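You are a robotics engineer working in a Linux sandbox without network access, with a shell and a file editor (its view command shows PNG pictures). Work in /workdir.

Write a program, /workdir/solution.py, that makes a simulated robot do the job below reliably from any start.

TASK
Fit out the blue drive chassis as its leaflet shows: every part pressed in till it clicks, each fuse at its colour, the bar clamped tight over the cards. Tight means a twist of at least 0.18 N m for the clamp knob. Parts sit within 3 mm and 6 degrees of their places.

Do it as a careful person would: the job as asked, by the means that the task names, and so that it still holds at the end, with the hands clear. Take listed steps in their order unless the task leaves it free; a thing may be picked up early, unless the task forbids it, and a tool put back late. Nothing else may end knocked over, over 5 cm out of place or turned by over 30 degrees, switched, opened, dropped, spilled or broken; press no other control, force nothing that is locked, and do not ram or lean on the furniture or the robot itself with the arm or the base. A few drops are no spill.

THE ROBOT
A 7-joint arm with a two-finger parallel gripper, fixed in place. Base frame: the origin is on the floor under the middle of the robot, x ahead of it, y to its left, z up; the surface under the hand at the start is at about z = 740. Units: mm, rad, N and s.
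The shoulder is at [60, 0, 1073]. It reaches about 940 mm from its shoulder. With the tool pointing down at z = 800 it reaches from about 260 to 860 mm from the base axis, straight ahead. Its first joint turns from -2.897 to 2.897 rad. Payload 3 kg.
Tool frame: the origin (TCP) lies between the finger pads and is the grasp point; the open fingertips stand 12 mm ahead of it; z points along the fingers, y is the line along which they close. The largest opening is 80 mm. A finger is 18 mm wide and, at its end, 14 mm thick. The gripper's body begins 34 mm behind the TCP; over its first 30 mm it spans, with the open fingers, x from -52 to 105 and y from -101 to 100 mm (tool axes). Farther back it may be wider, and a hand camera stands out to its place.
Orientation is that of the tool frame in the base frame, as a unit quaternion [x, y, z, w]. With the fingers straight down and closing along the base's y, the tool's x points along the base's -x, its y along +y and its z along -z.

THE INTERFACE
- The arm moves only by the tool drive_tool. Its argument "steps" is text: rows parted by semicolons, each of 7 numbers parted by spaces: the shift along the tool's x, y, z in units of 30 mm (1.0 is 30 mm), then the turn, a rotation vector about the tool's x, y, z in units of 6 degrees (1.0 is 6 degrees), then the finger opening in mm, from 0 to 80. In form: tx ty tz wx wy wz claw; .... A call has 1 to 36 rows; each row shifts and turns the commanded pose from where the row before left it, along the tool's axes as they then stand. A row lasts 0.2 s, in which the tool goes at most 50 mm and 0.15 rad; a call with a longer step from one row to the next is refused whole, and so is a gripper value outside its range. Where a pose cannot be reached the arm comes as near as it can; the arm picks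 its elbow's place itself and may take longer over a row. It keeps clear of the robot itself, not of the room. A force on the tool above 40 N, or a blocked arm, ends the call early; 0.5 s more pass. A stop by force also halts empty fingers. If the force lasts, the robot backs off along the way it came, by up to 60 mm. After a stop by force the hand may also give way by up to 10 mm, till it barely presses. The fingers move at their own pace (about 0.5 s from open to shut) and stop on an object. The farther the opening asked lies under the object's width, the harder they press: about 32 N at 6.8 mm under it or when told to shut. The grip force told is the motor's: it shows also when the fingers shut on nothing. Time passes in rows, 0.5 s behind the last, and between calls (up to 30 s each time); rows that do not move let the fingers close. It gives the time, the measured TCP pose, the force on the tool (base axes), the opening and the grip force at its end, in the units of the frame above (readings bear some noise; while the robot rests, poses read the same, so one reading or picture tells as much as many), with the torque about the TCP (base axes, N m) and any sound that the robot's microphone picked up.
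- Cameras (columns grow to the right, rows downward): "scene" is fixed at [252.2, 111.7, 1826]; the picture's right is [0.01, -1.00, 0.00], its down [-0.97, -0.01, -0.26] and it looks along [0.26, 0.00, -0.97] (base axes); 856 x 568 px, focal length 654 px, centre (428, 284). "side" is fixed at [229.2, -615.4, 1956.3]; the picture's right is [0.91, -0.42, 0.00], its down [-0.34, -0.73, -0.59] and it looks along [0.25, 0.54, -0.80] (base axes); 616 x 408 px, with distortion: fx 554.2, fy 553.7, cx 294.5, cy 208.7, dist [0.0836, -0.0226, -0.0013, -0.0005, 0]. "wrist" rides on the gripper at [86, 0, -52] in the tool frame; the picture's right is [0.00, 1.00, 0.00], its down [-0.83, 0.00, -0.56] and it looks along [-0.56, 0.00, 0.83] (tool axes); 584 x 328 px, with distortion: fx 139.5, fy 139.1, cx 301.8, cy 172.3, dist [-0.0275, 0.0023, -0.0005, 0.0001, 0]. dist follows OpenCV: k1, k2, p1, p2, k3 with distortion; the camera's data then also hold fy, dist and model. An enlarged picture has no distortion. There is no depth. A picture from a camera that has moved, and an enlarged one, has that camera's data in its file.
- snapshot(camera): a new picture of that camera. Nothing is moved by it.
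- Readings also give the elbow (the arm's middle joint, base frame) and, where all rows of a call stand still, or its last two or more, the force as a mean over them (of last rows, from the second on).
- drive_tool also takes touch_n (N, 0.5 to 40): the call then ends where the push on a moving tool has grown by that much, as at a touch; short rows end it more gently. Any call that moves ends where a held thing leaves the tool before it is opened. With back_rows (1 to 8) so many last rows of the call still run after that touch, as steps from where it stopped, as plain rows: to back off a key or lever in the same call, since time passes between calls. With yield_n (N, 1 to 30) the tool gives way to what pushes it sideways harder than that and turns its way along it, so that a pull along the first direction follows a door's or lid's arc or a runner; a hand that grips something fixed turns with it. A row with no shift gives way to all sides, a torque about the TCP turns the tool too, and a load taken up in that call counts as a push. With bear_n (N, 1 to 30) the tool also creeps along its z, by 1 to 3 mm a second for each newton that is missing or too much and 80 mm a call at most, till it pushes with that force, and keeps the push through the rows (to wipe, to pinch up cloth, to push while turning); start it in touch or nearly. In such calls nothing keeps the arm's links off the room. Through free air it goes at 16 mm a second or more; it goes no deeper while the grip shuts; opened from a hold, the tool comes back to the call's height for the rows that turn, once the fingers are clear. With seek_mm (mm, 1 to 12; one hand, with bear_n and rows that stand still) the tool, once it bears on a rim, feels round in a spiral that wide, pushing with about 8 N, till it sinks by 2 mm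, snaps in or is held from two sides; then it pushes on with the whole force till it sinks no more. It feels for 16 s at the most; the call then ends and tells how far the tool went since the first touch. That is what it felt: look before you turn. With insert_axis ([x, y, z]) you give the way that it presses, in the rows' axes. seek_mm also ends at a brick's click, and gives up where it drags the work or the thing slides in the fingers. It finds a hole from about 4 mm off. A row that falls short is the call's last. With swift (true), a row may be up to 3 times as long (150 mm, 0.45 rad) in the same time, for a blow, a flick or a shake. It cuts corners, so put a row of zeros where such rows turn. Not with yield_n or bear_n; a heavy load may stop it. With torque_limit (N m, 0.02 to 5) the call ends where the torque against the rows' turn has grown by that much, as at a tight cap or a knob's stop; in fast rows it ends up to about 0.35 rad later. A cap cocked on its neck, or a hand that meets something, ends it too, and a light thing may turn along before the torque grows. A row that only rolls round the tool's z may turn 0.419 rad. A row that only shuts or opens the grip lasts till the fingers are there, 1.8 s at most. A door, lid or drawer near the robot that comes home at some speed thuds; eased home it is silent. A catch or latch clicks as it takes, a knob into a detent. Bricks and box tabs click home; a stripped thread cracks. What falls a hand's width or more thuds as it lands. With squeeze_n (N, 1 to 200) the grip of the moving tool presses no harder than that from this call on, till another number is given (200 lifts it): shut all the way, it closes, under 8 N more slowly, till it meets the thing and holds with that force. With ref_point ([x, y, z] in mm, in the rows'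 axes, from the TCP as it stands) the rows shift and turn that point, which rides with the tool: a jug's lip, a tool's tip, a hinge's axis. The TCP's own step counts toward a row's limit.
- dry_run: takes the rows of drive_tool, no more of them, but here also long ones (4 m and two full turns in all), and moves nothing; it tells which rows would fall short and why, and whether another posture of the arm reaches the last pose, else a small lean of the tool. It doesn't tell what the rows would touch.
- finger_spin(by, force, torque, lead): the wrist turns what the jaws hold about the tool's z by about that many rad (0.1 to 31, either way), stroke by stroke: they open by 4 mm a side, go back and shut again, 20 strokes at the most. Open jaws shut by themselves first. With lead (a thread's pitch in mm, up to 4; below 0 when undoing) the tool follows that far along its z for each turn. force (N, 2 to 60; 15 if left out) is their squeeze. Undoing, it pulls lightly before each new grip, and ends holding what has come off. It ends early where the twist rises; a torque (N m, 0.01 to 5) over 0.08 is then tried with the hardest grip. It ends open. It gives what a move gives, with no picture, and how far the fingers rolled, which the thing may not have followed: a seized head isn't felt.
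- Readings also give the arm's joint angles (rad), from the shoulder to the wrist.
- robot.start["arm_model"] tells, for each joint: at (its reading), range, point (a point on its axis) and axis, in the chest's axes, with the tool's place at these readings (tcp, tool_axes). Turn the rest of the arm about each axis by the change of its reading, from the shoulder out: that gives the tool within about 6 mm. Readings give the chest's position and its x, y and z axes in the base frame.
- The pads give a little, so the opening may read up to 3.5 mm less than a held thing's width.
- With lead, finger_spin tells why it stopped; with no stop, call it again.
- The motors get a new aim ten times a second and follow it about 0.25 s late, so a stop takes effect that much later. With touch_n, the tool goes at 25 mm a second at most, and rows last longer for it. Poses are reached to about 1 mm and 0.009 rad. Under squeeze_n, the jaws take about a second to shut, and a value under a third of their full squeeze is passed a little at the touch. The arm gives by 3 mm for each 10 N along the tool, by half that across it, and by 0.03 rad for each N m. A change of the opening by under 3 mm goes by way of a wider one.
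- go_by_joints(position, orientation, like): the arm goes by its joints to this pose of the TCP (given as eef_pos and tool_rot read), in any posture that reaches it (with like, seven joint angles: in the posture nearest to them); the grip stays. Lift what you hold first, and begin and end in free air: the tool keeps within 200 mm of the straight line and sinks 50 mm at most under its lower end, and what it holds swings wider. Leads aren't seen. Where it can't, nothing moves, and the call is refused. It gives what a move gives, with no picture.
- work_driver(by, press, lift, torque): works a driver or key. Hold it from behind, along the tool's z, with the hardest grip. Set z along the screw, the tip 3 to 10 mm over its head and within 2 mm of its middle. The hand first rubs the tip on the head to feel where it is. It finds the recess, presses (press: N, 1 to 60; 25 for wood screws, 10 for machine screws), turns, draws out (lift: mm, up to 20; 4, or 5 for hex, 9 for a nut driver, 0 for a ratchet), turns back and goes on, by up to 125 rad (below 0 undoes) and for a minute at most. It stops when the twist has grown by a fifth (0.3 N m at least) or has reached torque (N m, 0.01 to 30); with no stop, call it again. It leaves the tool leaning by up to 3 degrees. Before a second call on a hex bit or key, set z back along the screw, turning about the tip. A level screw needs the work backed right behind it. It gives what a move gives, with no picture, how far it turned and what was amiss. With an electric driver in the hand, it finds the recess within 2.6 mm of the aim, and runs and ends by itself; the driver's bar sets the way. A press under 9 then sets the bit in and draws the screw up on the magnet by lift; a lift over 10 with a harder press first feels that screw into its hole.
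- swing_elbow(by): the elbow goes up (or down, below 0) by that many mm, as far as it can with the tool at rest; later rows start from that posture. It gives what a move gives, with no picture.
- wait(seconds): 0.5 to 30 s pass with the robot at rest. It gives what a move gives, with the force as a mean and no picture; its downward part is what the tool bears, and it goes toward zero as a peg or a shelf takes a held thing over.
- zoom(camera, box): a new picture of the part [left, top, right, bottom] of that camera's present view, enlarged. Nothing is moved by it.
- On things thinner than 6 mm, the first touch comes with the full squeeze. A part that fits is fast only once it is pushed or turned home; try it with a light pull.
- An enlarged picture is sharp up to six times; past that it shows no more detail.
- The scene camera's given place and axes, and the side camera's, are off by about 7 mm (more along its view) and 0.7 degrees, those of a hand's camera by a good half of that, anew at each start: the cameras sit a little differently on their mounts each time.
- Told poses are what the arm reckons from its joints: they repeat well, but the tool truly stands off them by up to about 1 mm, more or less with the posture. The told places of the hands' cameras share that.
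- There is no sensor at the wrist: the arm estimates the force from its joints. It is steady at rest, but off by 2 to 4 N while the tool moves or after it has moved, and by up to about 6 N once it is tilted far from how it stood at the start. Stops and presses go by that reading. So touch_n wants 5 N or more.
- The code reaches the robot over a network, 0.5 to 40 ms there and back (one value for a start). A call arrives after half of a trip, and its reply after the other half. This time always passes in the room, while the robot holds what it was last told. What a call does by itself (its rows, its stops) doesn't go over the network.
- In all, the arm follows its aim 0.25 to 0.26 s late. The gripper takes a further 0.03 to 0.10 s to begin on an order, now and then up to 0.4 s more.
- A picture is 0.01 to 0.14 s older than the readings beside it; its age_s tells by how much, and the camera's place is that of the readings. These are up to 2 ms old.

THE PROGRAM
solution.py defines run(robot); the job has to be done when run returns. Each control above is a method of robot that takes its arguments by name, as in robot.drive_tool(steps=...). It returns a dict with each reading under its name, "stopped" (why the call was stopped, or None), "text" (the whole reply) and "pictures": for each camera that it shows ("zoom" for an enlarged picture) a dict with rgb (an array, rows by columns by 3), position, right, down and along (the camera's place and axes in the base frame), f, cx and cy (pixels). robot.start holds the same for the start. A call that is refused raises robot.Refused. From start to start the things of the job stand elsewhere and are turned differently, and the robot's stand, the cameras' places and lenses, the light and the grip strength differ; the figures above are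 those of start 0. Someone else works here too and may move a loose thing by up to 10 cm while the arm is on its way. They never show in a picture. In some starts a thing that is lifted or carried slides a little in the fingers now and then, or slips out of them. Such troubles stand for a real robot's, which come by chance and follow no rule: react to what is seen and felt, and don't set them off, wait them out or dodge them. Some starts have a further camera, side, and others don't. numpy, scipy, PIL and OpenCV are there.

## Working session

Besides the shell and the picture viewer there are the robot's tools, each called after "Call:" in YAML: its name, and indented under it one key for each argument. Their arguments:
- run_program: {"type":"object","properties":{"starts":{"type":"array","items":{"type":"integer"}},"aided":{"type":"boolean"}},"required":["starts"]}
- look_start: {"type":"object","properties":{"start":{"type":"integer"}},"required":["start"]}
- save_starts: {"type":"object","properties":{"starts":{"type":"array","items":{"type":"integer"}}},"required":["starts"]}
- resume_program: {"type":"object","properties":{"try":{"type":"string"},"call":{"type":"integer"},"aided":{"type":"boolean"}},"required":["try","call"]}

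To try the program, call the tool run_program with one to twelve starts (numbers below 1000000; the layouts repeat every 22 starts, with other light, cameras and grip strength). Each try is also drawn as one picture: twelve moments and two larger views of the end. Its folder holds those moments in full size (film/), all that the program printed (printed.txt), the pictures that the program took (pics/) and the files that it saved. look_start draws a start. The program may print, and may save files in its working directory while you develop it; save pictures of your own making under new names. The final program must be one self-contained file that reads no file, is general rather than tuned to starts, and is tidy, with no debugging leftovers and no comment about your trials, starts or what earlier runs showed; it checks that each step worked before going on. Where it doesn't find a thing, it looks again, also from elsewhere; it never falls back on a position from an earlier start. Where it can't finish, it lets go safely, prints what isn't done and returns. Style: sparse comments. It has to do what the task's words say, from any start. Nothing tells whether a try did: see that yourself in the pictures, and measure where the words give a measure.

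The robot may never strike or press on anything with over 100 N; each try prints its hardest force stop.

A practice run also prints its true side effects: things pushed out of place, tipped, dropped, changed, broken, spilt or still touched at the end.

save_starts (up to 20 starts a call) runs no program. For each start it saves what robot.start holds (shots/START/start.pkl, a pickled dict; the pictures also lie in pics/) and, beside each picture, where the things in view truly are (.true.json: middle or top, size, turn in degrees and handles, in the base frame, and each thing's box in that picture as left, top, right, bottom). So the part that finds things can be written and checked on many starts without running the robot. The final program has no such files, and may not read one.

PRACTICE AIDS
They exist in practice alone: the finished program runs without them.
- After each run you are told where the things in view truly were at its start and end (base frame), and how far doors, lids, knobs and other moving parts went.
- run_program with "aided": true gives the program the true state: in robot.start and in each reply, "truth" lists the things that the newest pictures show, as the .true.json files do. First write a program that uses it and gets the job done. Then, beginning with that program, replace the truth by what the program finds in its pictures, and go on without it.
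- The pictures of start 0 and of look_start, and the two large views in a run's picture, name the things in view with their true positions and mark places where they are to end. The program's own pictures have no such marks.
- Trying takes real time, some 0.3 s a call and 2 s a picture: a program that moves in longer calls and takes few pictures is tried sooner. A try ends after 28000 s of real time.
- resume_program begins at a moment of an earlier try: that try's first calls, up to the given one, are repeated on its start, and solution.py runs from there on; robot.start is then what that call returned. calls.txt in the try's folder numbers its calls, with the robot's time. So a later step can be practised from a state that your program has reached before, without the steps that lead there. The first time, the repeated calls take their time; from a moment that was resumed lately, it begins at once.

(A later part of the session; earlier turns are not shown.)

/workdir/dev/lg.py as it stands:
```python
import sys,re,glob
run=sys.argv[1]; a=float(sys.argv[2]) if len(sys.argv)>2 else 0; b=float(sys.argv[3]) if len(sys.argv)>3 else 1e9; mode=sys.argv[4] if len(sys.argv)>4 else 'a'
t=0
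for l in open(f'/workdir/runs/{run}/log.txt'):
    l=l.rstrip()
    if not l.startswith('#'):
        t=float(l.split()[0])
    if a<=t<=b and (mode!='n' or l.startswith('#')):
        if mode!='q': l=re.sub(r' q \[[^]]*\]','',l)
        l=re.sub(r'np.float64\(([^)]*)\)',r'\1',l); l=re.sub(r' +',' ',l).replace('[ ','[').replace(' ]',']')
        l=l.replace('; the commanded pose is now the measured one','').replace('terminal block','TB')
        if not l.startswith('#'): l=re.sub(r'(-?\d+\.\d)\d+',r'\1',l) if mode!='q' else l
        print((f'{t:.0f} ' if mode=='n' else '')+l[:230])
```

```bash
cd /workdir; python3 dev/lg.py 018_start9 60 9999 n | grep -v "found\|examine\|spots\|chassis" | cut -c1-150
```

```text
71 # confirm bar [-163.25 22.71 15.94] 0.8
112 # fallback route
114 # fallback route
118 # fallback route
202 # plan main card [-97.47 258.66 80.53] cost 5.72 home True tilt 10.13 opening 15.8 [-1.91 0. 1.68]
214 # sight 46 main card [-0.81 -0.85 -0.11 0. -0.07 0.41] 127 0.9
222 # in hand 47 main card [-0.05 -0.17 -0.01 0.52 1.06 -0.46] merit 0.73 moved 2.04
222 # deliver -0.21 True [41.5 64. 99.] 0.0 10.95
226 # in hand 48 main card [-0.01 0.21 0.04 0.31 0.11 -0.1] merit 0.78 moved 0.34
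234 # pushed to 4.54 False
244 # sought to -0.9 True
247 # DONE main card 70.44
247 # plan axis card [-100.73 198.28 80.55] cost 4.52 home True tilt 10.0 opening 16.46 [-1.39 0. -1.27]
257 # sight 49 axis card [0.21 -1.08 -0.12 0.25 0.31 0.02] 153 0.9
263 # in hand 50 axis card [0.04 0.06 0.32 -0.69 0.47 0.32] merit 0.8 moved 1.4
263 # deliver 0.25 True [41.5 32. 99.] 0.0 10.5
266 # in hand 51 axis card [-0.02 0.05 0.03 -0.26 0.03 -0.03] merit 0.75 moved 0.43
270 # pushed to 3.79 False
277 # sought to -0.92 True
279 # DONE axis card 77.61
279 # plan axis card [-98.98 228.09 80.51] cost 0.78 home True tilt 5.0 opening 24.72 [-0.61 0. -2.18]
288 # sight 52 axis card [-0.75 -1.08 -0.11 -0.25 -0.24 0.13] 149 0.91
294 # in hand 53 axis card [-0.05 -0.02 -0.41 -0.05 -0.11 0.14] merit 0.68 moved 0.51
294 # deliver 0.2 True [41.5 0. 99.] 0.0 4.73
298 # in hand 54 axis card [0.11 0.17 1.35 -0.61 -0.32 0.33] merit 0.7 moved 2.0
306 # pushed to 3.13 False
313 # sought to -1.31 True
316 # DONE axis card 83.3
316 # plan axis card [-95.95 287.97 80.71] cost 7.59 home True tilt 17.81 opening 52.0 [-0. -1.81 -2.39]
323 # sight 55 axis card [0.62 -0.35 -0.17 -0.17 -0.01 0.22] 270 0.91
329 # in hand 56 axis card [0.35 0.25 0.51 -0.32 0.75 0.14] merit 0.8 moved 1.64
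329 # deliver 3.65 True [41.5 -32. 99.] 0.0 15.92
334 # in hand 57 axis card [0.09 -0.05 -0.04 0.03 -0.06 0.03] merit 0.83 moved 0.12
338 # pushed to 2.92 False
348 # sought to -1.45 True
350 # DONE axis card 85.94
350 # plan axis card [-94.55 317.74 80.6] cost 8.31 home True tilt 24.96 opening 23.8 [-1.57 0. -1.05]
358 # sight 58 axis card [-0.31 -1.6 -0.21 0.68 0.12 -0.04] 153 0.89
366 # in hand 59 axis card [0.11 0.17 0.3 0.32 0.63 -0.54] merit 0.81 moved 1.17
366 # deliver 6.12 True [41.5 -64. 99.] 0.0 25.4
371 # in hand 60 axis card [-0.05 0.09 0. -0.23 -0.17 -0.05] merit 0.78 moved 0.53
379 # pushed to 4.0 False
388 # sought to -1.31 True
390 # DONE axis card 88.25
390 # plan yellow fuse [-98.36 -265.07 28.65] cost 0.03 home True tilt 0.25 opening 20.9 [-0. 0. -5.75]
402 # sight 61 yellow fuse [-0.36 0.67 -0.02 -0.15 0.1 -0.29] 77 0.93
408 # in hand 62 yellow fuse [0.06 0.01 -0.14 -0.02 0.62 0.04] merit 0.84 moved 0.43
408 # deliver 0.01 True [-56.5 125. 45.4] 0.0 0.85
415 # in hand 63 yellow fuse [0. 0.14 -0.29 -0.11 -0.31 0.02] merit 0.78 moved 0.42
418 # pushed to 0.93 True
420 # DONE yellow fuse 92.26
420 # plan green fuse [-213.57 -341.73 4.64] cost 38.21 home False tilt 1.65 opening 43.5 [-0. -9. -15.75]
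426 # sight 64 green fuse [-0.5 0.02 0.65 0.25 0.15 -0.15] 131 0.82
432 # in hand 65 green fuse [-0.01 0.4 -0.76 0.03 0.2 -0.05] merit 0.76 moved 0.91
432 # deliver 31.8 False [-240. -240.75 4.45] 90.0 0.04
436 # in hand 66 green fuse [-0.03 0.02 0.02 0.1 0.36 -0.09] merit 0.83 moved 0.13
440 # set down 1.56
449 # confirm green fuse [-239.71 -229.87 5.] 0.82
449 # plan green fuse [-238.84 -229.09 4.72] cost 21.5 home False tilt 24.34 opening 40.8 [-0. -10.88 -5.68]
455 # sight 70 green fuse [-1.06 -0.14 -0.73 -0.51 -0.1 -0.25] 100 0.97
461 # in hand 71 green fuse [0.27 0. 0.4 0.04 -0.2 -0.03] merit 0.86 moved 0.51
461 # deliver 14.09 False [-23.8 -278.38 39.7] 12.86 52.23
468 # in hand 72 green fuse [0.86 0.08 -0.35 -0.04 -0.4 0.03] merit 0.89 moved 0.89
474 # set down -0.78
485 # confirm green fuse [-24.57 -281.18 28.5] 0.01
485 # plan green fuse [-23.46 -286.56 28.31] cost 4.05 home True tilt 5.0 opening 27.44 [0.61 0. -3.78]
494 # sight 76 green fuse [0.13 0.8 0.03 0.15 -0.07 1.14] 104 0.92
499 # in hand 77 green fuse [-0.1 0.03 -1.02 -0.06 0.65 0.06] merit 0.7 moved 1.2
499 # deliver -0.01 True [-56.5 98. 45.4] 0.0 5.87
508 # in hand 78 green fuse [0. 0.06 -0.13 -0.04 -0.49 -0.06] merit 0.79 moved 0.32
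516 # pushed to 3.45 False
521 # sought to -0.25 True
524 # DONE green fuse 100.75
524 # plan orange fuse [-98.6 -219.22 28.48] cost 0.12 home True tilt 4.93 opening 20.9 [-0.61 0. -3.78]
531 # sight 79 orange fuse [-0.01 0.53 -0.01 0.18 -0.32 -0.68] 77 0.96
535 # in hand 80 orange fuse [0.03 0.06 -0.17 -0.05 0.86 0.02] merit 0.79 moved 0.58
535 # deliver 0.0 True [-56.5 71. 45.4] 0.0 5.96
539 # in hand 81 orange fuse [-0.02 -0. -0.22 -0.04 -0.6 0.02] merit 0.75 moved 0.45
546 # pushed to 0.38 True
549 # DONE orange fuse 104.43
549 # plan relay [21.98 -168.95 23.01] cost 3.4 home True tilt 8.75 opening 39.8 [-9.79 0. -3.56]
558 # sight 82 relay [0.42 -0.46 0.03 -0.08 -0.33 -0.29] 119 0.84
563 # in hand 83 relay [0.12 0.1 0.34 0.08 -0.41 -0.04] merit 0.83 moved 0.44
563 # deliver 0.95 True [-56.5 33. 49.] 0.0 9.73
568 # in hand 84 relay [0.17 -0.02 0.23 -0. 0.6 -0.03] merit 0.88 moved 0.65
573 # pushed to 3.96 False
587 # sought to -0.33 False
590 # seen 85 relay [0.06 -0.69 -0.32 0.11 0.23 -0.28] 0.41
596 # confirm relay [-56.76 31.93 35.56] 0.83
601 # pressed 0.3 True
602 # DONE relay 108.11
602 # plan relay [174.6 -316.6 23.24] cost 19.19 home False tilt 41.05 opening 47.78 [10.53 0. -3.56]
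614 # sight 89 relay [0.25 -0.47 -0.02 -0.06 -0.08 0.08] 72 0.89
619 # in hand 90 relay [3.05 0.17 3.02 -0.01 -7.89 -0.01] merit 0.5 moved 5.89
619 # deliver 10.86 False [-240. -300. 35.5] 0.0 47.77
630 # in hand 91 relay [0.78 -0.06 -0.83 -0.01 -0.12 -0.] merit 0.92 moved 1.15
632 # set down 0.94
642 # confirm relay [-239.6 -299.63 22.67] 0.58
642 # plan relay [-242.52 -298.05 21.96] cost 0.23 home True tilt 1.05 opening 39.8 [-0. 0. -1.]
657 # sight 95 relay [1.73 -1.1 0.23 -0.33 0.47 0.27] 130 0.92
662 # in hand 96 relay [-0.27 0.01 -0.4 0.1 0.43 -0.09] merit 0.76 moved 0.62
662 # deliver 0.0 True [-56.5 -12. 49.] 0.0 0.53
670 # in hand 97 relay [-0.05 0.08 0.07 0.05 0.75 -0.07] merit 0.85 moved 0.45
677 # pushed to 3.55 False
683 # sought to -1.77 True
686 # DONE relay 120.21
686 # plan TB [-268.88 -20.15 19.34] cost 0.1 home True tilt 0.38 opening 25.0 [-0. 0. 0.6]
693 # sight 98 TB [-0.68 -0.7 -0.12 0.07 0.06 -0.25] 132 0.87
698 # in hand 99 TB [0.02 0.08 0.68 -0.02 0.66 -0.01] merit 0.9 moved 0.92
698 # deliver -1.53 True [-56.5 -48. 42.] 0.0 0.65
701 # in hand 100 TB [0.08 -0.01 -0.07 -0.12 0.01 0.01] merit 0.89 moved 0.12
707 # pushed to 7.0 False
709 # seen 101 TB [-0.22 -0.78 2.69 0.04 0.03 0.02] 0.77
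713 # pressed -0.17 True
714 # DONE TB 124.72
714 # plan TB [-93.62 -167.54 19.06] cost 0.43 home True tilt 5.12 opening 24.0 [0.17 0. -7.41]
720 # sight 102 TB [0.26 0.57 0.03 0.08 0.2 -0.01] 105 0.91
725 # in hand 103 TB [0.04 -0.04 -0.24 -0.13 0.89 0.03] merit 0.91 moved 0.59
725 # deliver 0.08 True [-56.5 -102. 42.] 0.0 5.86
730 # in hand 104 TB [-0.09 0.03 -0.12 -0.16 -0.22 0.07] merit 0.9 moved 0.26
736 # pushed to 8.32 False
739 # seen 105 TB [0.01 -0.51 -0.07 -0.02 -0.22 -0.07] 0.55
742 # pressed -0.12 True
743 # DONE TB 126.9
743 # plan TB [-117.93 -24.82 18.66] cost 1.4 home True tilt 0.97 opening 25.0 [-0. 0. 6.6]
750 # sight 106 TB [0.02 -0.89 0.03 0.27 -0.24 -0.15] 132 0.89
754 # in hand 107 TB [-0.02 0.02 0.53 -0.02 0.26 0.01] merit 0.77 moved 0.61
754 # deliver -2.71 True [-56.5 -75. 42.] 0.0 0.19
759 # in hand 108 TB [-0.01 0.13 0.01 0.07 -0.17 0.03] merit 0.82 moved 0.15
762 # pushed to 7.62 False
764 # seen 109 TB [-0.15 -0.7 2.08 0.13 0.3 -0.4] 0.9
767 # pressed -0.23 True
768 # DONE TB 130.25
768 # plan TB [118.3 -348.69 18.44] cost 11.11 home True tilt 20.64 opening 42.9 [0. 4.27 -3.51]
774 # sight 110 TB [-0.65 -1.68 0.26 -0.86 0.07 0.5] 199 0.89
778 # in hand 111 TB [-0.03 0.07 -0.94 0.13 1.87 -0.06] merit 0.83 moved 1.41
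778 # deliver 4.01 True [-56.5 -129. 42.] 0.0 21.61
786 # in hand 112 TB [0.23 0.02 0.1 0.07 -0.36 -0.04] merit 0.92 moved 0.3
792 # pushed to 7.49 False
795 # seen 113 TB [0.94 -0.04 2.38 -0.18 0.19 -0.18] 1.02
801 # pressed -0.26 True
802 # DONE TB 132.08
802 # plan bar [-163.17 22.26 16.04] cost 1.25 home True tilt 4.8 opening 32 [-0.52 0. 1.98]
808 # sight 114 bar [0.34 -0.83 -0.03 -0.02 0.07 -0.01] 150 0.83
813 # deliver -0.14 True [41.5 0. 108.4] 0.0 5.14
820 # pushed to 0.34 False
822 # seen 117 bar [0.02 -0.31 -0.44 -0.04 0.1 -0.47] 0.6
822 # DONE bar 133.95
822 # plan knob [-219.92 229.8 10.12] cost 0.47 home True tilt 15.38 opening 39.6 [-1.05 -0.76 -1.17]
831 # sight 118 knob [0.85 -0.08 0.14 0.04 0.21 0.08] 86 0.91
836 # in hand 119 knob [0.3 0.01 0.53 0.35 -0.07 -0.09] merit 0.78 moved 0.7
836 # deliver 0.52 True [41.5 112.2 125.3] 0.0 14.9
840 # in hand 120 knob [0.11 0.06 -0.07 -0.05 0.09 0.01] merit 0.81 moved 0.17
846 # pushed to 5.11 False
849 # seen 121 knob [0.74 -0.62 5.07 -0.05 0.04 -0.04] 0.82
849 # stroke plan 28 96 72 1.14
861 # stroke [28.4, 28.4, 28.4] [0.14, -0.22, 0.0] None
871 # stroke [28.2, 28.2, 28.2] [0.25, -0.04, -0.03] None
881 # stroke [27.1, 26.8, 26.6] [0.28, -0.16, 0.06] None
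891 # stroke [26.4, 26.4, 26.4] [0.07, -0.06, -0.18] None
901 # stroke [26.4, 26.4, 26.4] [0.1, -0.24, 0.01] None
911 # stroke [26.4, 26.4, 26.4] [0.2, 0.04, 0.15] None
920 # stroke [26.4, 26.4, 26.4] [0.41, -0.2, 0.16] None
930 # stroke [26.4, 26.4, 26.4] [0.09, -0.14, 0.14] None
940 # stroke [26.4, 26.4, 26.4] [0.15, 0.0, -0.02] None
950 # stroke [26.4, 26.4, 26.4] [0.24, -0.06, 0.07] None
960 # stroke [26.6, 26.4, 26.4] [0.01, -0.07, 0.16] None
970 # stroke [26.6, 26.4, 26.4] [0.32, -0.11, 0.06] None
979 # stroke [26.4, 26.4, 26.4] [0.18, 0.06, -0.13] None
989 # stroke [26.4, 26.4, 26.4] [0.14, -0.14, 0.01] None
999 # stroke [26.4, 26.4, 26.4] [0.2, 0.09, 0.1] None
1008 # stroke [26.8, 26.8, 26.6] [0.13, -0.07, 0.04] None
1018 # stroke [26.4, 26.4, 26.4] [0.22, -0.01, -0.04] None
1028 # stroke [26.6, 26.6, 26.6] [0.31, -0.36, -0.04] None
1038 # stroke [27.5, 27.3, 26.6] [0.22, -0.18, -0.05] None
1048 # stroke [26.4, 26.4, 26.4] [0.45, -0.02, 0.04] None
1058 # stroke [26.4, 26.4, 26.4] [0.03, -0.27, -0.12] None
1068 # stroke [26.4, 26.4, 26.4] [0.17, -0.15, -0.06] None
1078 # stroke [26.4, 26.4, 26.4] [-0.01, 0.06, 0.06] None
1088 # stroke [26.4, 26.4, 26.4] [0.12, -0.32, 0.22] None
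1098 # stroke [26.8, 28.4, 27.7] [0.14, 0.01, 0.12] None
1108 # stroke [26.6, 28.4, 27.9] [0.14, -0.27, 0.05] None
1110 # seen 122 knob [-0.26 -0.82 -0.71 0.1 0.09 -0.09] 0.88
1110 # DONE knob 139.71
1110 # plan knob [-240.46 71.84 10.32] cost 0.02 home True tilt 0.61 opening 39.6 [0. -0. -3.]
1118 # TROUBLE the arm fell short of a place
1118 # plan knob [-240.46 71.84 10.32] cost 0.02 home True tilt 0.61 opening 39.6 [0. -0. -1.]
1126 # sight 123 knob [0.24 0.94 0.13 -0.02 0.07 -0.05] 82 0.98
1131 # in hand 124 knob [0.02 0.08 0.03 0.04 0.73 -0.04] merit 0.58 moved 0.28
1131 # deliver 0.01 True [41.5 -112.2 125.3] 0.0 0.78
1137 # in hand 125 knob [0.11 0.01 -0.03 0.01 0.03 -0.03] merit 0.71 moved 0.12
1144 # pushed to 4.16 False
1146 # seen 126 knob [0.06 -0.4 6.14 -0.09 0.02 0.13] 0.85
1146 # stroke plan 0 156 90 0.41
1159 # stroke [26.6, 26.6, 26.6] [0.43, -0.11, 0.1] None
1171 # stroke [28.6, 28.6, 28.6] [0.04, 0.1, 0.06] None
1184 # stroke [26.6, 26.6, 26.6] [-0.08, 0.08, 0.05] None
1196 # stroke [28.6, 28.6, 28.6] [-0.07, 0.06, 0.18] None
1208 # stroke [26.4, 26.4, 26.4] [0.47, 0.22, -0.05] None
1221 # stroke [28.6, 28.6, 28.6] [0.42, 0.11, -0.06] None
1233 # stroke [26.4, 26.4, 26.4] [0.22, 0.01, -0.14] None
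1246 # stroke [28.6, 28.4, 28.4] [0.27, 0.21, -0.11] None
1258 # stroke [26.4, 26.4, 26.4] [0.23, 0.05, 0.16] None
1270 # stroke [28.4, 28.4, 28.4] [0.27, 0.14, 0.19] None
1283 # stroke [26.4, 26.4, 26.4] [0.2, 0.25, -0.08] None
1295 # stroke [28.4, 28.4, 28.4] [0.24, 0.14, -0.07] None
1308 # stroke [26.4, 26.4, 26.4] [0.06, 0.03, 0.08] None
1320 # stroke [28.4, 27.5, 26.4] [0.11, 0.05, 0.33] None
1332 # stroke [27.1, 27.7, 28.6] [0.15, 0.0, 0.11] None
1335 # seen 127 knob [-0.56 -0.23 -0.51 0.02 -0.07 -0.19] 0.85
1335 # DONE knob 146.76
```

View /workdir/runs/018_start9/film.png

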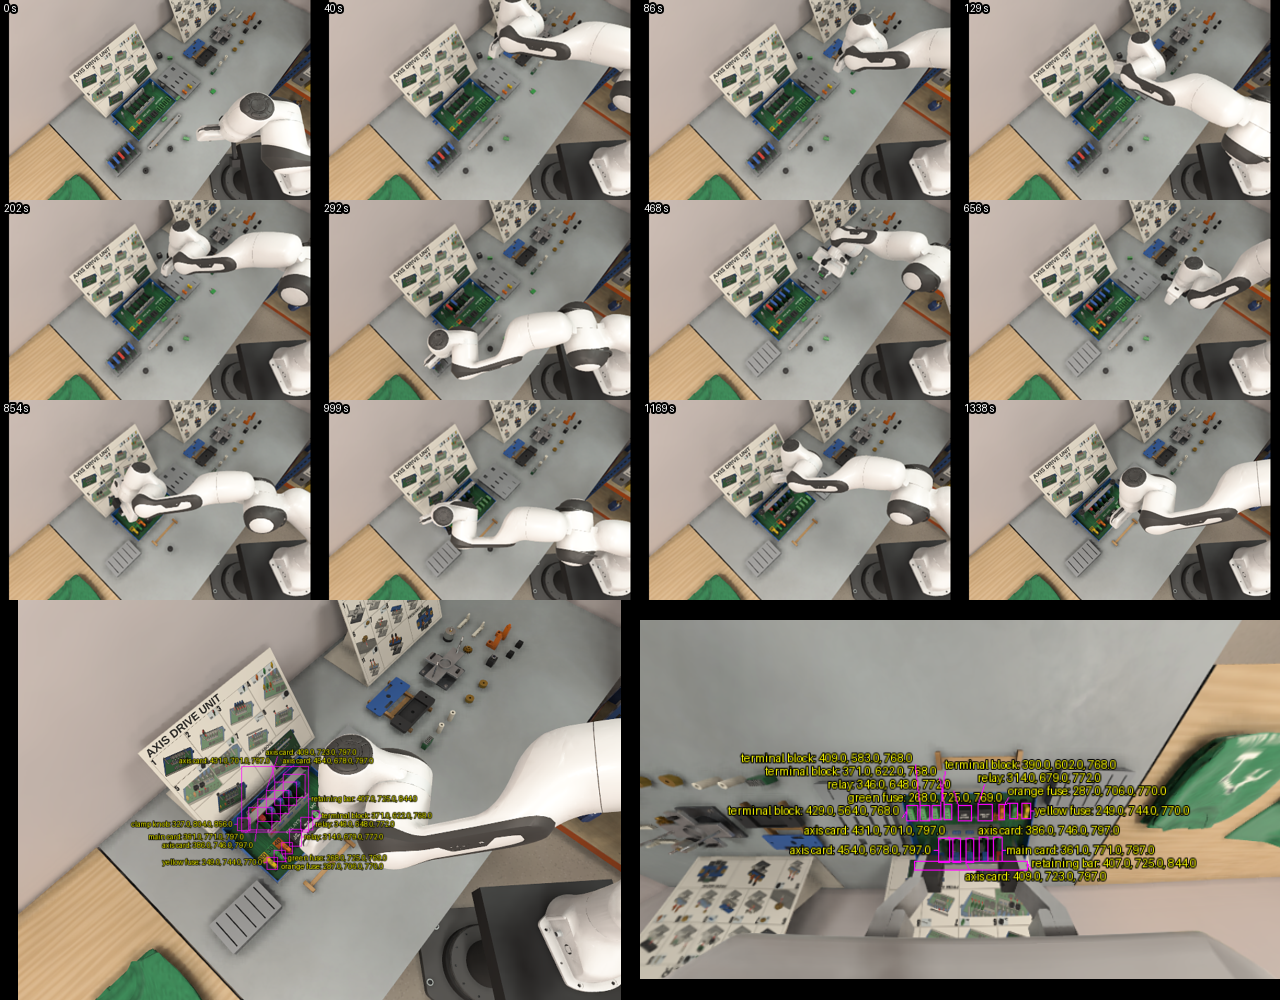

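```bash
cd /workdir; ls; wc -l src/*; ls tries 2>/dev/null | tail -20; cat build.sh
```

```text
build.sh
dev
grid.py
mont.py
pics
runs
shots
solution.py
src
start0
zm.sh
   209 src/10_geometry.py
   170 src/20_models.py
   270 src/30_vision.py
   137 src/35_parts.py
   263 src/40_finding.py
    78 src/45_ground.py
   190 src/50_arm.py
   120 src/55_scene.py
   161 src/60_cell.py
   150 src/65_finder.py
   238 src/70_planner.py
   183 src/80_hand.py
   161 src/90_job.py
  2330 total
#!/bin/bash
cd /workdir
if [ "$1" = dev ]; then cat src/[0-9]*.py $2 > solution.py; else cat src/[0-9]*.py | grep -v '#dbg$' > solution.py; fi
cat src/[0-9]*.py > dev/sol.py
python3 -c "import solution" && wc -l solution.py
```

```bash
cd /workdir; cat src/10_geometry.py src/20_models.py
```

```text
"""Fits out the drive chassis: cards, fuses, relays, terminal blocks, bar and knobs.

Lengths are in mm. Poses are 4x4 matrices in the chassis frame (origin on the table under
its middle, x to its back, y to its left). A part's origin is the middle of its top face.
"""
from contextlib import suppress
from dataclasses import dataclass
from functools import cached_property, lru_cache
from itertools import islice, product

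import cv2
import numpy as np
from scipy import ndimage
from scipy.spatial.transform import Rotation
import pickle, time, traceback, resource  #dbg

X, Y, Z = np.eye(3)
inv = np.linalg.inv
norm = np.linalg.norm
np.set_printoptions(precision=2, suppress=True, linewidth=170)  #dbg
LOG, SHOTS, INHAND = [], [], []  #dbg
def note(*a): LOG.append('# ' + ' '.join(str(round(x, 2) if isinstance(x, (float, np.floating)) else x) for x in a))  #dbg


class Trouble(Exception):
    """A step did not work out."""


# ---------------------------------------------------------------- geometry

def pose(R, p):
    R = np.asarray(R, float)
    T = np.zeros(R.shape[:-2] + (4, 4))
    T[..., :3, :3], T[..., :3, 3], T[..., 3, 3] = R, p, 1
    return T


def shift(x=0., y=0., z=0.):
    return pose(np.eye(3), (x, y, z))


def twist(v):
    v = np.asarray(v, float)
    return pose(Rotation.from_rotvec(v[..., 3:]).as_matrix(), v[..., :3])


def untwist(T):
    return np.r_[T[:3, 3], Rotation.from_matrix(T[:3, :3]).as_rotvec()]


def turn(axis, degrees):
    return twist(np.r_[0, 0, 0, axis * np.radians(degrees)])


def apply(T, points):
    points = np.asarray(points, float)
    moved = points @ np.swapaxes(T[..., :3, :3], -1, -2)
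    return moved + (T[..., :3, 3] if points.ndim == 1 else T[..., None, :3, 3])


def unit(v):
    return v / (norm(v, axis=-1, keepdims=True) + 1e-12)


def swing(a, b):
    """The shortest rotation vector from direction a to direction b."""
    axis = np.cross(a, b)
    return unit(axis) * np.arctan2(norm(axis), a @ b)


def spin(rotvec):
    return twist(np.r_[0, 0, 0, rotvec])


def heading(v):
    return np.degrees(np.arctan2(v[1], v[0]))


def lean(T):
    return np.degrees(np.arccos(np.clip(T[..., 2, 2], -1, 1)))


def ring(x, y, radius, count, phase=0.):
    angles = phase + np.arange(count) * 2 * np.pi / count
    return np.column_stack([x + radius * np.cos(angles), y + radius * np.sin(angles)])


def oblong(x, y, dx, dy):
    return np.array([(-1, -1), (1, -1), (1, 1), (-1, 1)]) * (dx / 2, dy / 2) + (x, y)


DOWN = turn(Y, 180)


@dataclass
class Solid:
    """A convex prism: normals @ p <= offsets. The corners are two rings, low then high."""
    normals: np.ndarray
    offsets: np.ndarray
    corners: np.ndarray

    def placed(self, T):
        normals = self.normals @ T[:3, :3].T
        return Solid(normals, self.offsets + normals @ T[:3, 3], apply(T, self.corners))

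    def outside(self, points):
        return (points @ self.normals.T - self.offsets).max(-1)

    def skin(self, step):
        """Points all over the surface, edges included."""
        low, high = np.split(self.corners, 2)
        n = len(low)
        quads = [(low[i], low[i - 1], high[i], high[i - 1]) for i in range(n)]
        quads += [(r[i], r[i + 1], r[-i - 1], r[-i - 2]) for r in (low, high) for i in range((n - 1) // 2)]
        points = []
        for a, b, c, d in quads:
            s = np.linspace(0, 1, int(max(norm(b - a), norm(d - c)) / step) + 2)[:, None, None]
            t = np.linspace(0, 1, int(max(norm(c - a), norm(d - b)) / step) + 2)[None, :, None]
            points.append(((a + s * (b - a)) * (1 - t) + (c + s * (d - c)) * t).reshape(-1, 3))
        return np.unique(np.concatenate(points).round(1), axis=0)


def first_hit(solids, eye, rays, shrink=0.):
    """For each ray, the multiple of its length at which it first enters a solid."""
    reach = np.full(len(rays), np.inf)
    directions = unit(rays)
    for solid in solids:
        middle = solid.corners.mean(0)
        radius, distance = norm(solid.corners - middle, axis=1).max(), norm(middle - eye)
        bound = np.sqrt(distance ** 2 - radius ** 2) if distance > radius else -np.inf
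        near = np.flatnonzero(directions @ (middle - eye) >= bound)
        if len(near):
            rate = solid.normals @ rays[near].T + 1e-12
            t = (solid.offsets - shrink - solid.normals @ eye)[:, None] / rate
            enter, leave = np.where(rate < 0, t, 0).max(0), np.where(rate > 0, t, np.inf).min(0)
            reach[near] = np.minimum(reach[near], np.where(enter < leave, enter, np.inf))
    return reach


class Shape:
    """Convex solids together with the edges and marks that a camera sees of them."""

    def __init__(self, step=1.5):
        self.solids, self.lines, self.step = [], [], step

    def prism(self, outline, low, high, axis=2, edges="top side bottom", bevel=0., solid=True):
        outline = np.array(outline, float)
        order = np.argsort([(axis + 1) % 3, (axis + 2) % 3, axis])

        def lift(flat, level):
            return np.column_stack([flat, np.full(len(flat), level)])[:, order]

        out = unit((np.roll(outline, -1, 0) - outline)[:, ::-1] * (1, -1))
        out *= np.sign(((outline - outline.mean(0)) * out).sum(1))[:, None]
        sides, up = lift(out, 0), np.eye(3)[axis]
        lower, upper = lift(outline, low), lift(outline, high)
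        if solid:
            offsets = np.r_[(sides * lower).sum(1), high, -low]
            self.solids.append(Solid(np.vstack([sides, up, -up]), offsets, np.vstack([lower, upper])))
        for i, side in enumerate(sides):
            j = (i + 1) % len(sides)
            choice = {"top": (upper[i], upper[j], side, up, bevel),
                      "bottom": (lower[i], lower[j], side, -up, bevel),
                      "side": (lower[i], upper[i], sides[i - 1], side, bevel),
                      "foot": (lower[i], lower[j], side, side, 0)}
            self.lines += [choice[name] for name in edges.split()]

    def box(self, x, y, dx, dy, low, high, **options):
        self.prism(oblong(x, y, dx, dy), low, high, **options)

    def mark(self, points, normal, closed=True):
        points = np.array(points, float)
        for i in range(0 if closed else 1, len(points)):
            self.lines.append((points[i - 1], points[i], normal, normal, 0))

    def print_on_top(self, outline, level):
        self.mark([(x, y, level) for x, y in outline], Z)

    def placed(self, T):
        return [solid.placed(T) for solid in self.solids]

    @cached_property
    def corners(self):
        return np.concatenate([solid.corners for solid in self.solids])

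    @cached_property
    def samples(self):
        rows = []
        for a, b, first, second, bevel in self.lines:
            length = norm(b - a)
            count, spare = max(1, round((length - 1.5) / self.step)), min(.75 / length, .3)
            for t in spare + (1 - 2 * spare) * (np.arange(count) + .5) / count:
                rows.append((a + t * (b - a), (b - a) / length, first, second, [bevel]))
        return [np.array(column, float) for column in zip(*rows)]

    def edges_from(self, eye):
        """Points on the edges that face the eye, and their directions."""
        points, along, first, second, bevel = self.samples
        sight = unit(eye - points)
        a, b = (first * sight).sum(1), (second * sight).sum(1)
        ridge = first + second
        rim = unit(np.cross(along, sight))
        rim *= np.sign((rim * ridge).sum(1))[:, None]
        bulge = np.where((a * b < 0)[:, None], rim, unit(ridge))
        points = points + bevel * (bulge - 2 * ridge / (ridge ** 2).sum(1)[:, None])
        facing = np.maximum(a, b) > .08
        return points[facing], along[facing]


# ---------------------------------------------------------------- the kit and the hand

ROW_X, CAGE_X, SOCKET_TOP, BOARD_TOP, GUIDE_TOP = -56.5, 41.5, 23., 12.4, 57.3
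CARD_YS, FUSE_YS, RELAY_YS = (64, 32, 0, -32, -64), (125, 98, 71), (33, -12)
BLOCK_YS, POST_YS, POST_TOP, STUD_TOP = (-48, -102, -75, -129), (112.2, -112.2), 100.5, 121.4
TRAY_TOP, RACK_TOP, RACK_PITCH, RACK_CARD_TOP = 17.5, 26., 30., 90.
TRAY_POCKETS = [(3, y) for y in (-57, -19, 19, 57)]


def chassis_shape():
    s = Shape(3.)
    s.box(-96.9, 0, 2.75, 299.1, 0, 22, edges="top side")
    s.box(96.9, 0, 2.75, 299.1, 0, 50, edges="top side")
    s.box(0, 0, 196.6, 299.1, 0, BOARD_TOP, edges="")
    s.print_on_top(oblong(0, 0, 191.1, 293.6), BOARD_TOP)
    for side in (-1, 1):
        low, high = sorted((side * 149.55, side * 146.8))
        s.prism([(0, -98.3), (0, 98.3), (50, 98.3), (22, -98.3)], low, high, axis=1, edges="")
        for y in (low, high):
            s.mark([(-98.3, y, 22), (98.3, y, 50)], Z, False)
        s.box(71.3, side * 157.8, 30, 16.4, 0, 3, edges="")
        s.prism(ring(71.3, side * 158.5, 6, 8), 3, 9, edges="")
        s.box(CAGE_X + side * 42.2, 0, 2.8, 149.2, BOARD_TOP, GUIDE_TOP, edges="top side foot")
        s.box(CAGE_X + side * 37, 0, 7.4, 149.2, BOARD_TOP, GUIDE_TOP - .5, edges="")
        for y in (-48, -16, 16, 48):
            s.print_on_top(oblong(CAGE_X + side * 35.9, y, 5.4, 23.1), GUIDE_TOP)
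    for y in POST_YS:
        s.prism(ring(CAGE_X, y, 6.3, 6), BOARD_TOP, POST_TOP, edges="top")
        s.prism(ring(CAGE_X, y, 3, 8), POST_TOP, STUD_TOP, edges="")
    for y in CARD_YS:
        s.box(CAGE_X, y, 66, 9.9, BOARD_TOP, SOCKET_TOP, edges="top")
        s.mark([(-2.1, y + dy, z) for dy, z in oblong(0, 44.5, 19.8, 8.4)], -X)
    for y in FUSE_YS:
        s.box(ROW_X, y, 34.8, 15, BOARD_TOP, SOCKET_TOP, edges="top side foot", bevel=.5)
        s.mark([(x, y + dy, BOARD_TOP) for x, dy in oblong(-17.3, 0, 10, 24.3)], Z, False)
        for dx in (-8, 8):
            s.print_on_top(oblong(ROW_X + dx, y, 10.2, 3.8), SOCKET_TOP - .3)
    for y in RELAY_YS:
        s.box(ROW_X, y, 31.8, 31.8, BOARD_TOP, SOCKET_TOP, edges="top foot", bevel=.5)
        for dy in (-8, 8):
            s.print_on_top(oblong(ROW_X, y + dy, 26.1, 3.8), SOCKET_TOP - .3)
    for y in BLOCK_YS:
        s.box(ROW_X, y, 35.1, 15.1, BOARD_TOP, SOCKET_TOP + .2, edges="top", bevel=.3)
        s.print_on_top(oblong(ROW_X, y, 29.4, 9.5), SOCKET_TOP)
    return s


def tray_shape():
    s = Shape(3.)
    s.box(0, 0, 198, 150, 0, TRAY_TOP, edges="top", bevel=.5)
    holes = [oblong(-71.3, y, 26.4, 3.15) for y in (-46, 0, 46)]
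    holes += [oblong(x, y, 28.4, 8.25) for x, y in TRAY_POCKETS]
    holes += [oblong(78, y, 22.3, 19) for y in (-35, 35)]
    for hole in holes:
        s.print_on_top(hole, TRAY_TOP)
    return s


def rack_shape():
    s = Shape(3.)
    s.box(0, 0, 92, 156, 0, RACK_TOP, edges="top", bevel=.5)
    for k in range(-2, 3):
        s.print_on_top(oblong(0, k * RACK_PITCH, 78, 3), RACK_TOP)
    return s


def leaflet_shape():
    s = Shape(3.)
    s.prism([(0, 0), (0, 250), (420, 250), (420, 242)], -210.5, 210.5, axis=1, edges="")
    s.mark([(115, -210.5, 200), (0, -210.5, 0), (0, 210.5, 0), (115, 210.5, 200)], unit(np.array([-1, 0, .58])), False)
    return s


def rests_shape():
    s = Shape()
    for x in (-80, 80):
        s.box(x, 0, 11, 37, -20, -8)
    return s


def wall_shape():
    s = Shape()
    s.box(400, 0, 180, 1500, 0, 900)
    return s


def add_blade(shape, x, y, width, top, tip):
    a, b = x - width / 2, x + width / 2
    outline = [(top, a), (top, b), (tip + 2.2, b), (tip, b - 1.5), (tip, a + 1.5), (tip + 2.2, a)]
    shape.prism(outline, y - .75, y + .75, axis=1, edges="top bottom")


def fuse_shape():
    s = Shape()
    s.box(0, 0, 28.8, 8.9, -21.5, 0, bevel=.7)
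    for x in (-8, 8):
        add_blade(s, x, 0, 8.3, -21.5, -31.5)
    return s


def relay_shape():
    s = Shape()
    s.box(0, 0, 27.8, 27.8, -26, 0, bevel=1.2)
    for x, y in product((-7.2, 7.2), (-8, 8)):
        add_blade(s, x, y, 6.7, -26, -35.5)
    return s


def block_shape():
    s = Shape()
    s.box(0, 0, 30.9, 13, -18.8, 0, bevel=.8)
    s.box(0, 0, 27, 7.1, -28, -18.8, edges="side bottom")
    for x in (-11.4, -3.8, 3.8, 11.4):
        s.print_on_top(ring(x, 0, 2.7, 8), .2)
        for side in (-1, 1):
            s.mark([(u, side * 6.5, z) for u, z in oblong(x, -8.9, 4.5, 6.2)], side * Y)
    return s


def knob_shape():
    s = Shape()
    s.prism(ring(0, 0, 14.5, 10), -12, 0, edges="top bottom")
    s.prism(ring(0, 0, 8, 10), -17, -12, edges="bottom")
    s.print_on_top(ring(0, 0, 3, 12), 0)
    s.mark([(x, y, -17) for x, y in ring(0, 0, 3, 12)], -Z)
    return s


def bar_shape():
    s = Shape(3.)
    s.box(0, 0, 248, 20, -8, 0, edges="top bottom")
    for x in POST_YS:
        s.print_on_top(ring(x, 0, 3.8, 16), 0)
    return s


def card_shape(heat_sink):
    s = Shape()
    s.box(0, 0, 40, 11.8, -18.3, 0, bevel=1.2)
    s.box(0, 0, 76, 2.1, -76, -16)
    s.box(-11.3, 0, 36.5, 2.1, -84, -76, edges="bottom")
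    if heat_sink:
        s.box(0, -6, 28, 10, -50, -24, edges="top")
    return s


@lru_cache(None)
def finger_shape(opening):
    s = Shape()
    for side in (-1, 1):
        profile = [(0, 12), (14, 12), (14, -4), (26, -24), (26, -34), (0, -34)]
        for part in (profile[:3] + [(0, -4)], [(0, -4)] + profile[2:]):
            s.prism([(side * (opening / 2 + y), z) for y, z in part], -9, 9, axis=0, edges="")
    return s


def palm_shape():
    s = Shape()
    s.prism([(-34, -20), (-34, 20), (-60, 30), (-100, 30), (-100, -30), (-60, -30)], -101, 101, axis=1)
    s.box(-42, 0, 24, 60, -100, -45)
    s.prism([(-45, 97), (-66, 111), (-82, 90), (-60, 74)], -24, 24, axis=1)
    s.box(58, 0, 60, 48, -90, -64)
    s.prism(ring(0, 0, 48, 12), -290, -100)
    return s


CHASSIS, TRAY, RACK = chassis_shape(), tray_shape(), rack_shape()
LEAFLET, RESTS, WALL, PALM = leaflet_shape(), rests_shape(), wall_shape(), palm_shape()
```

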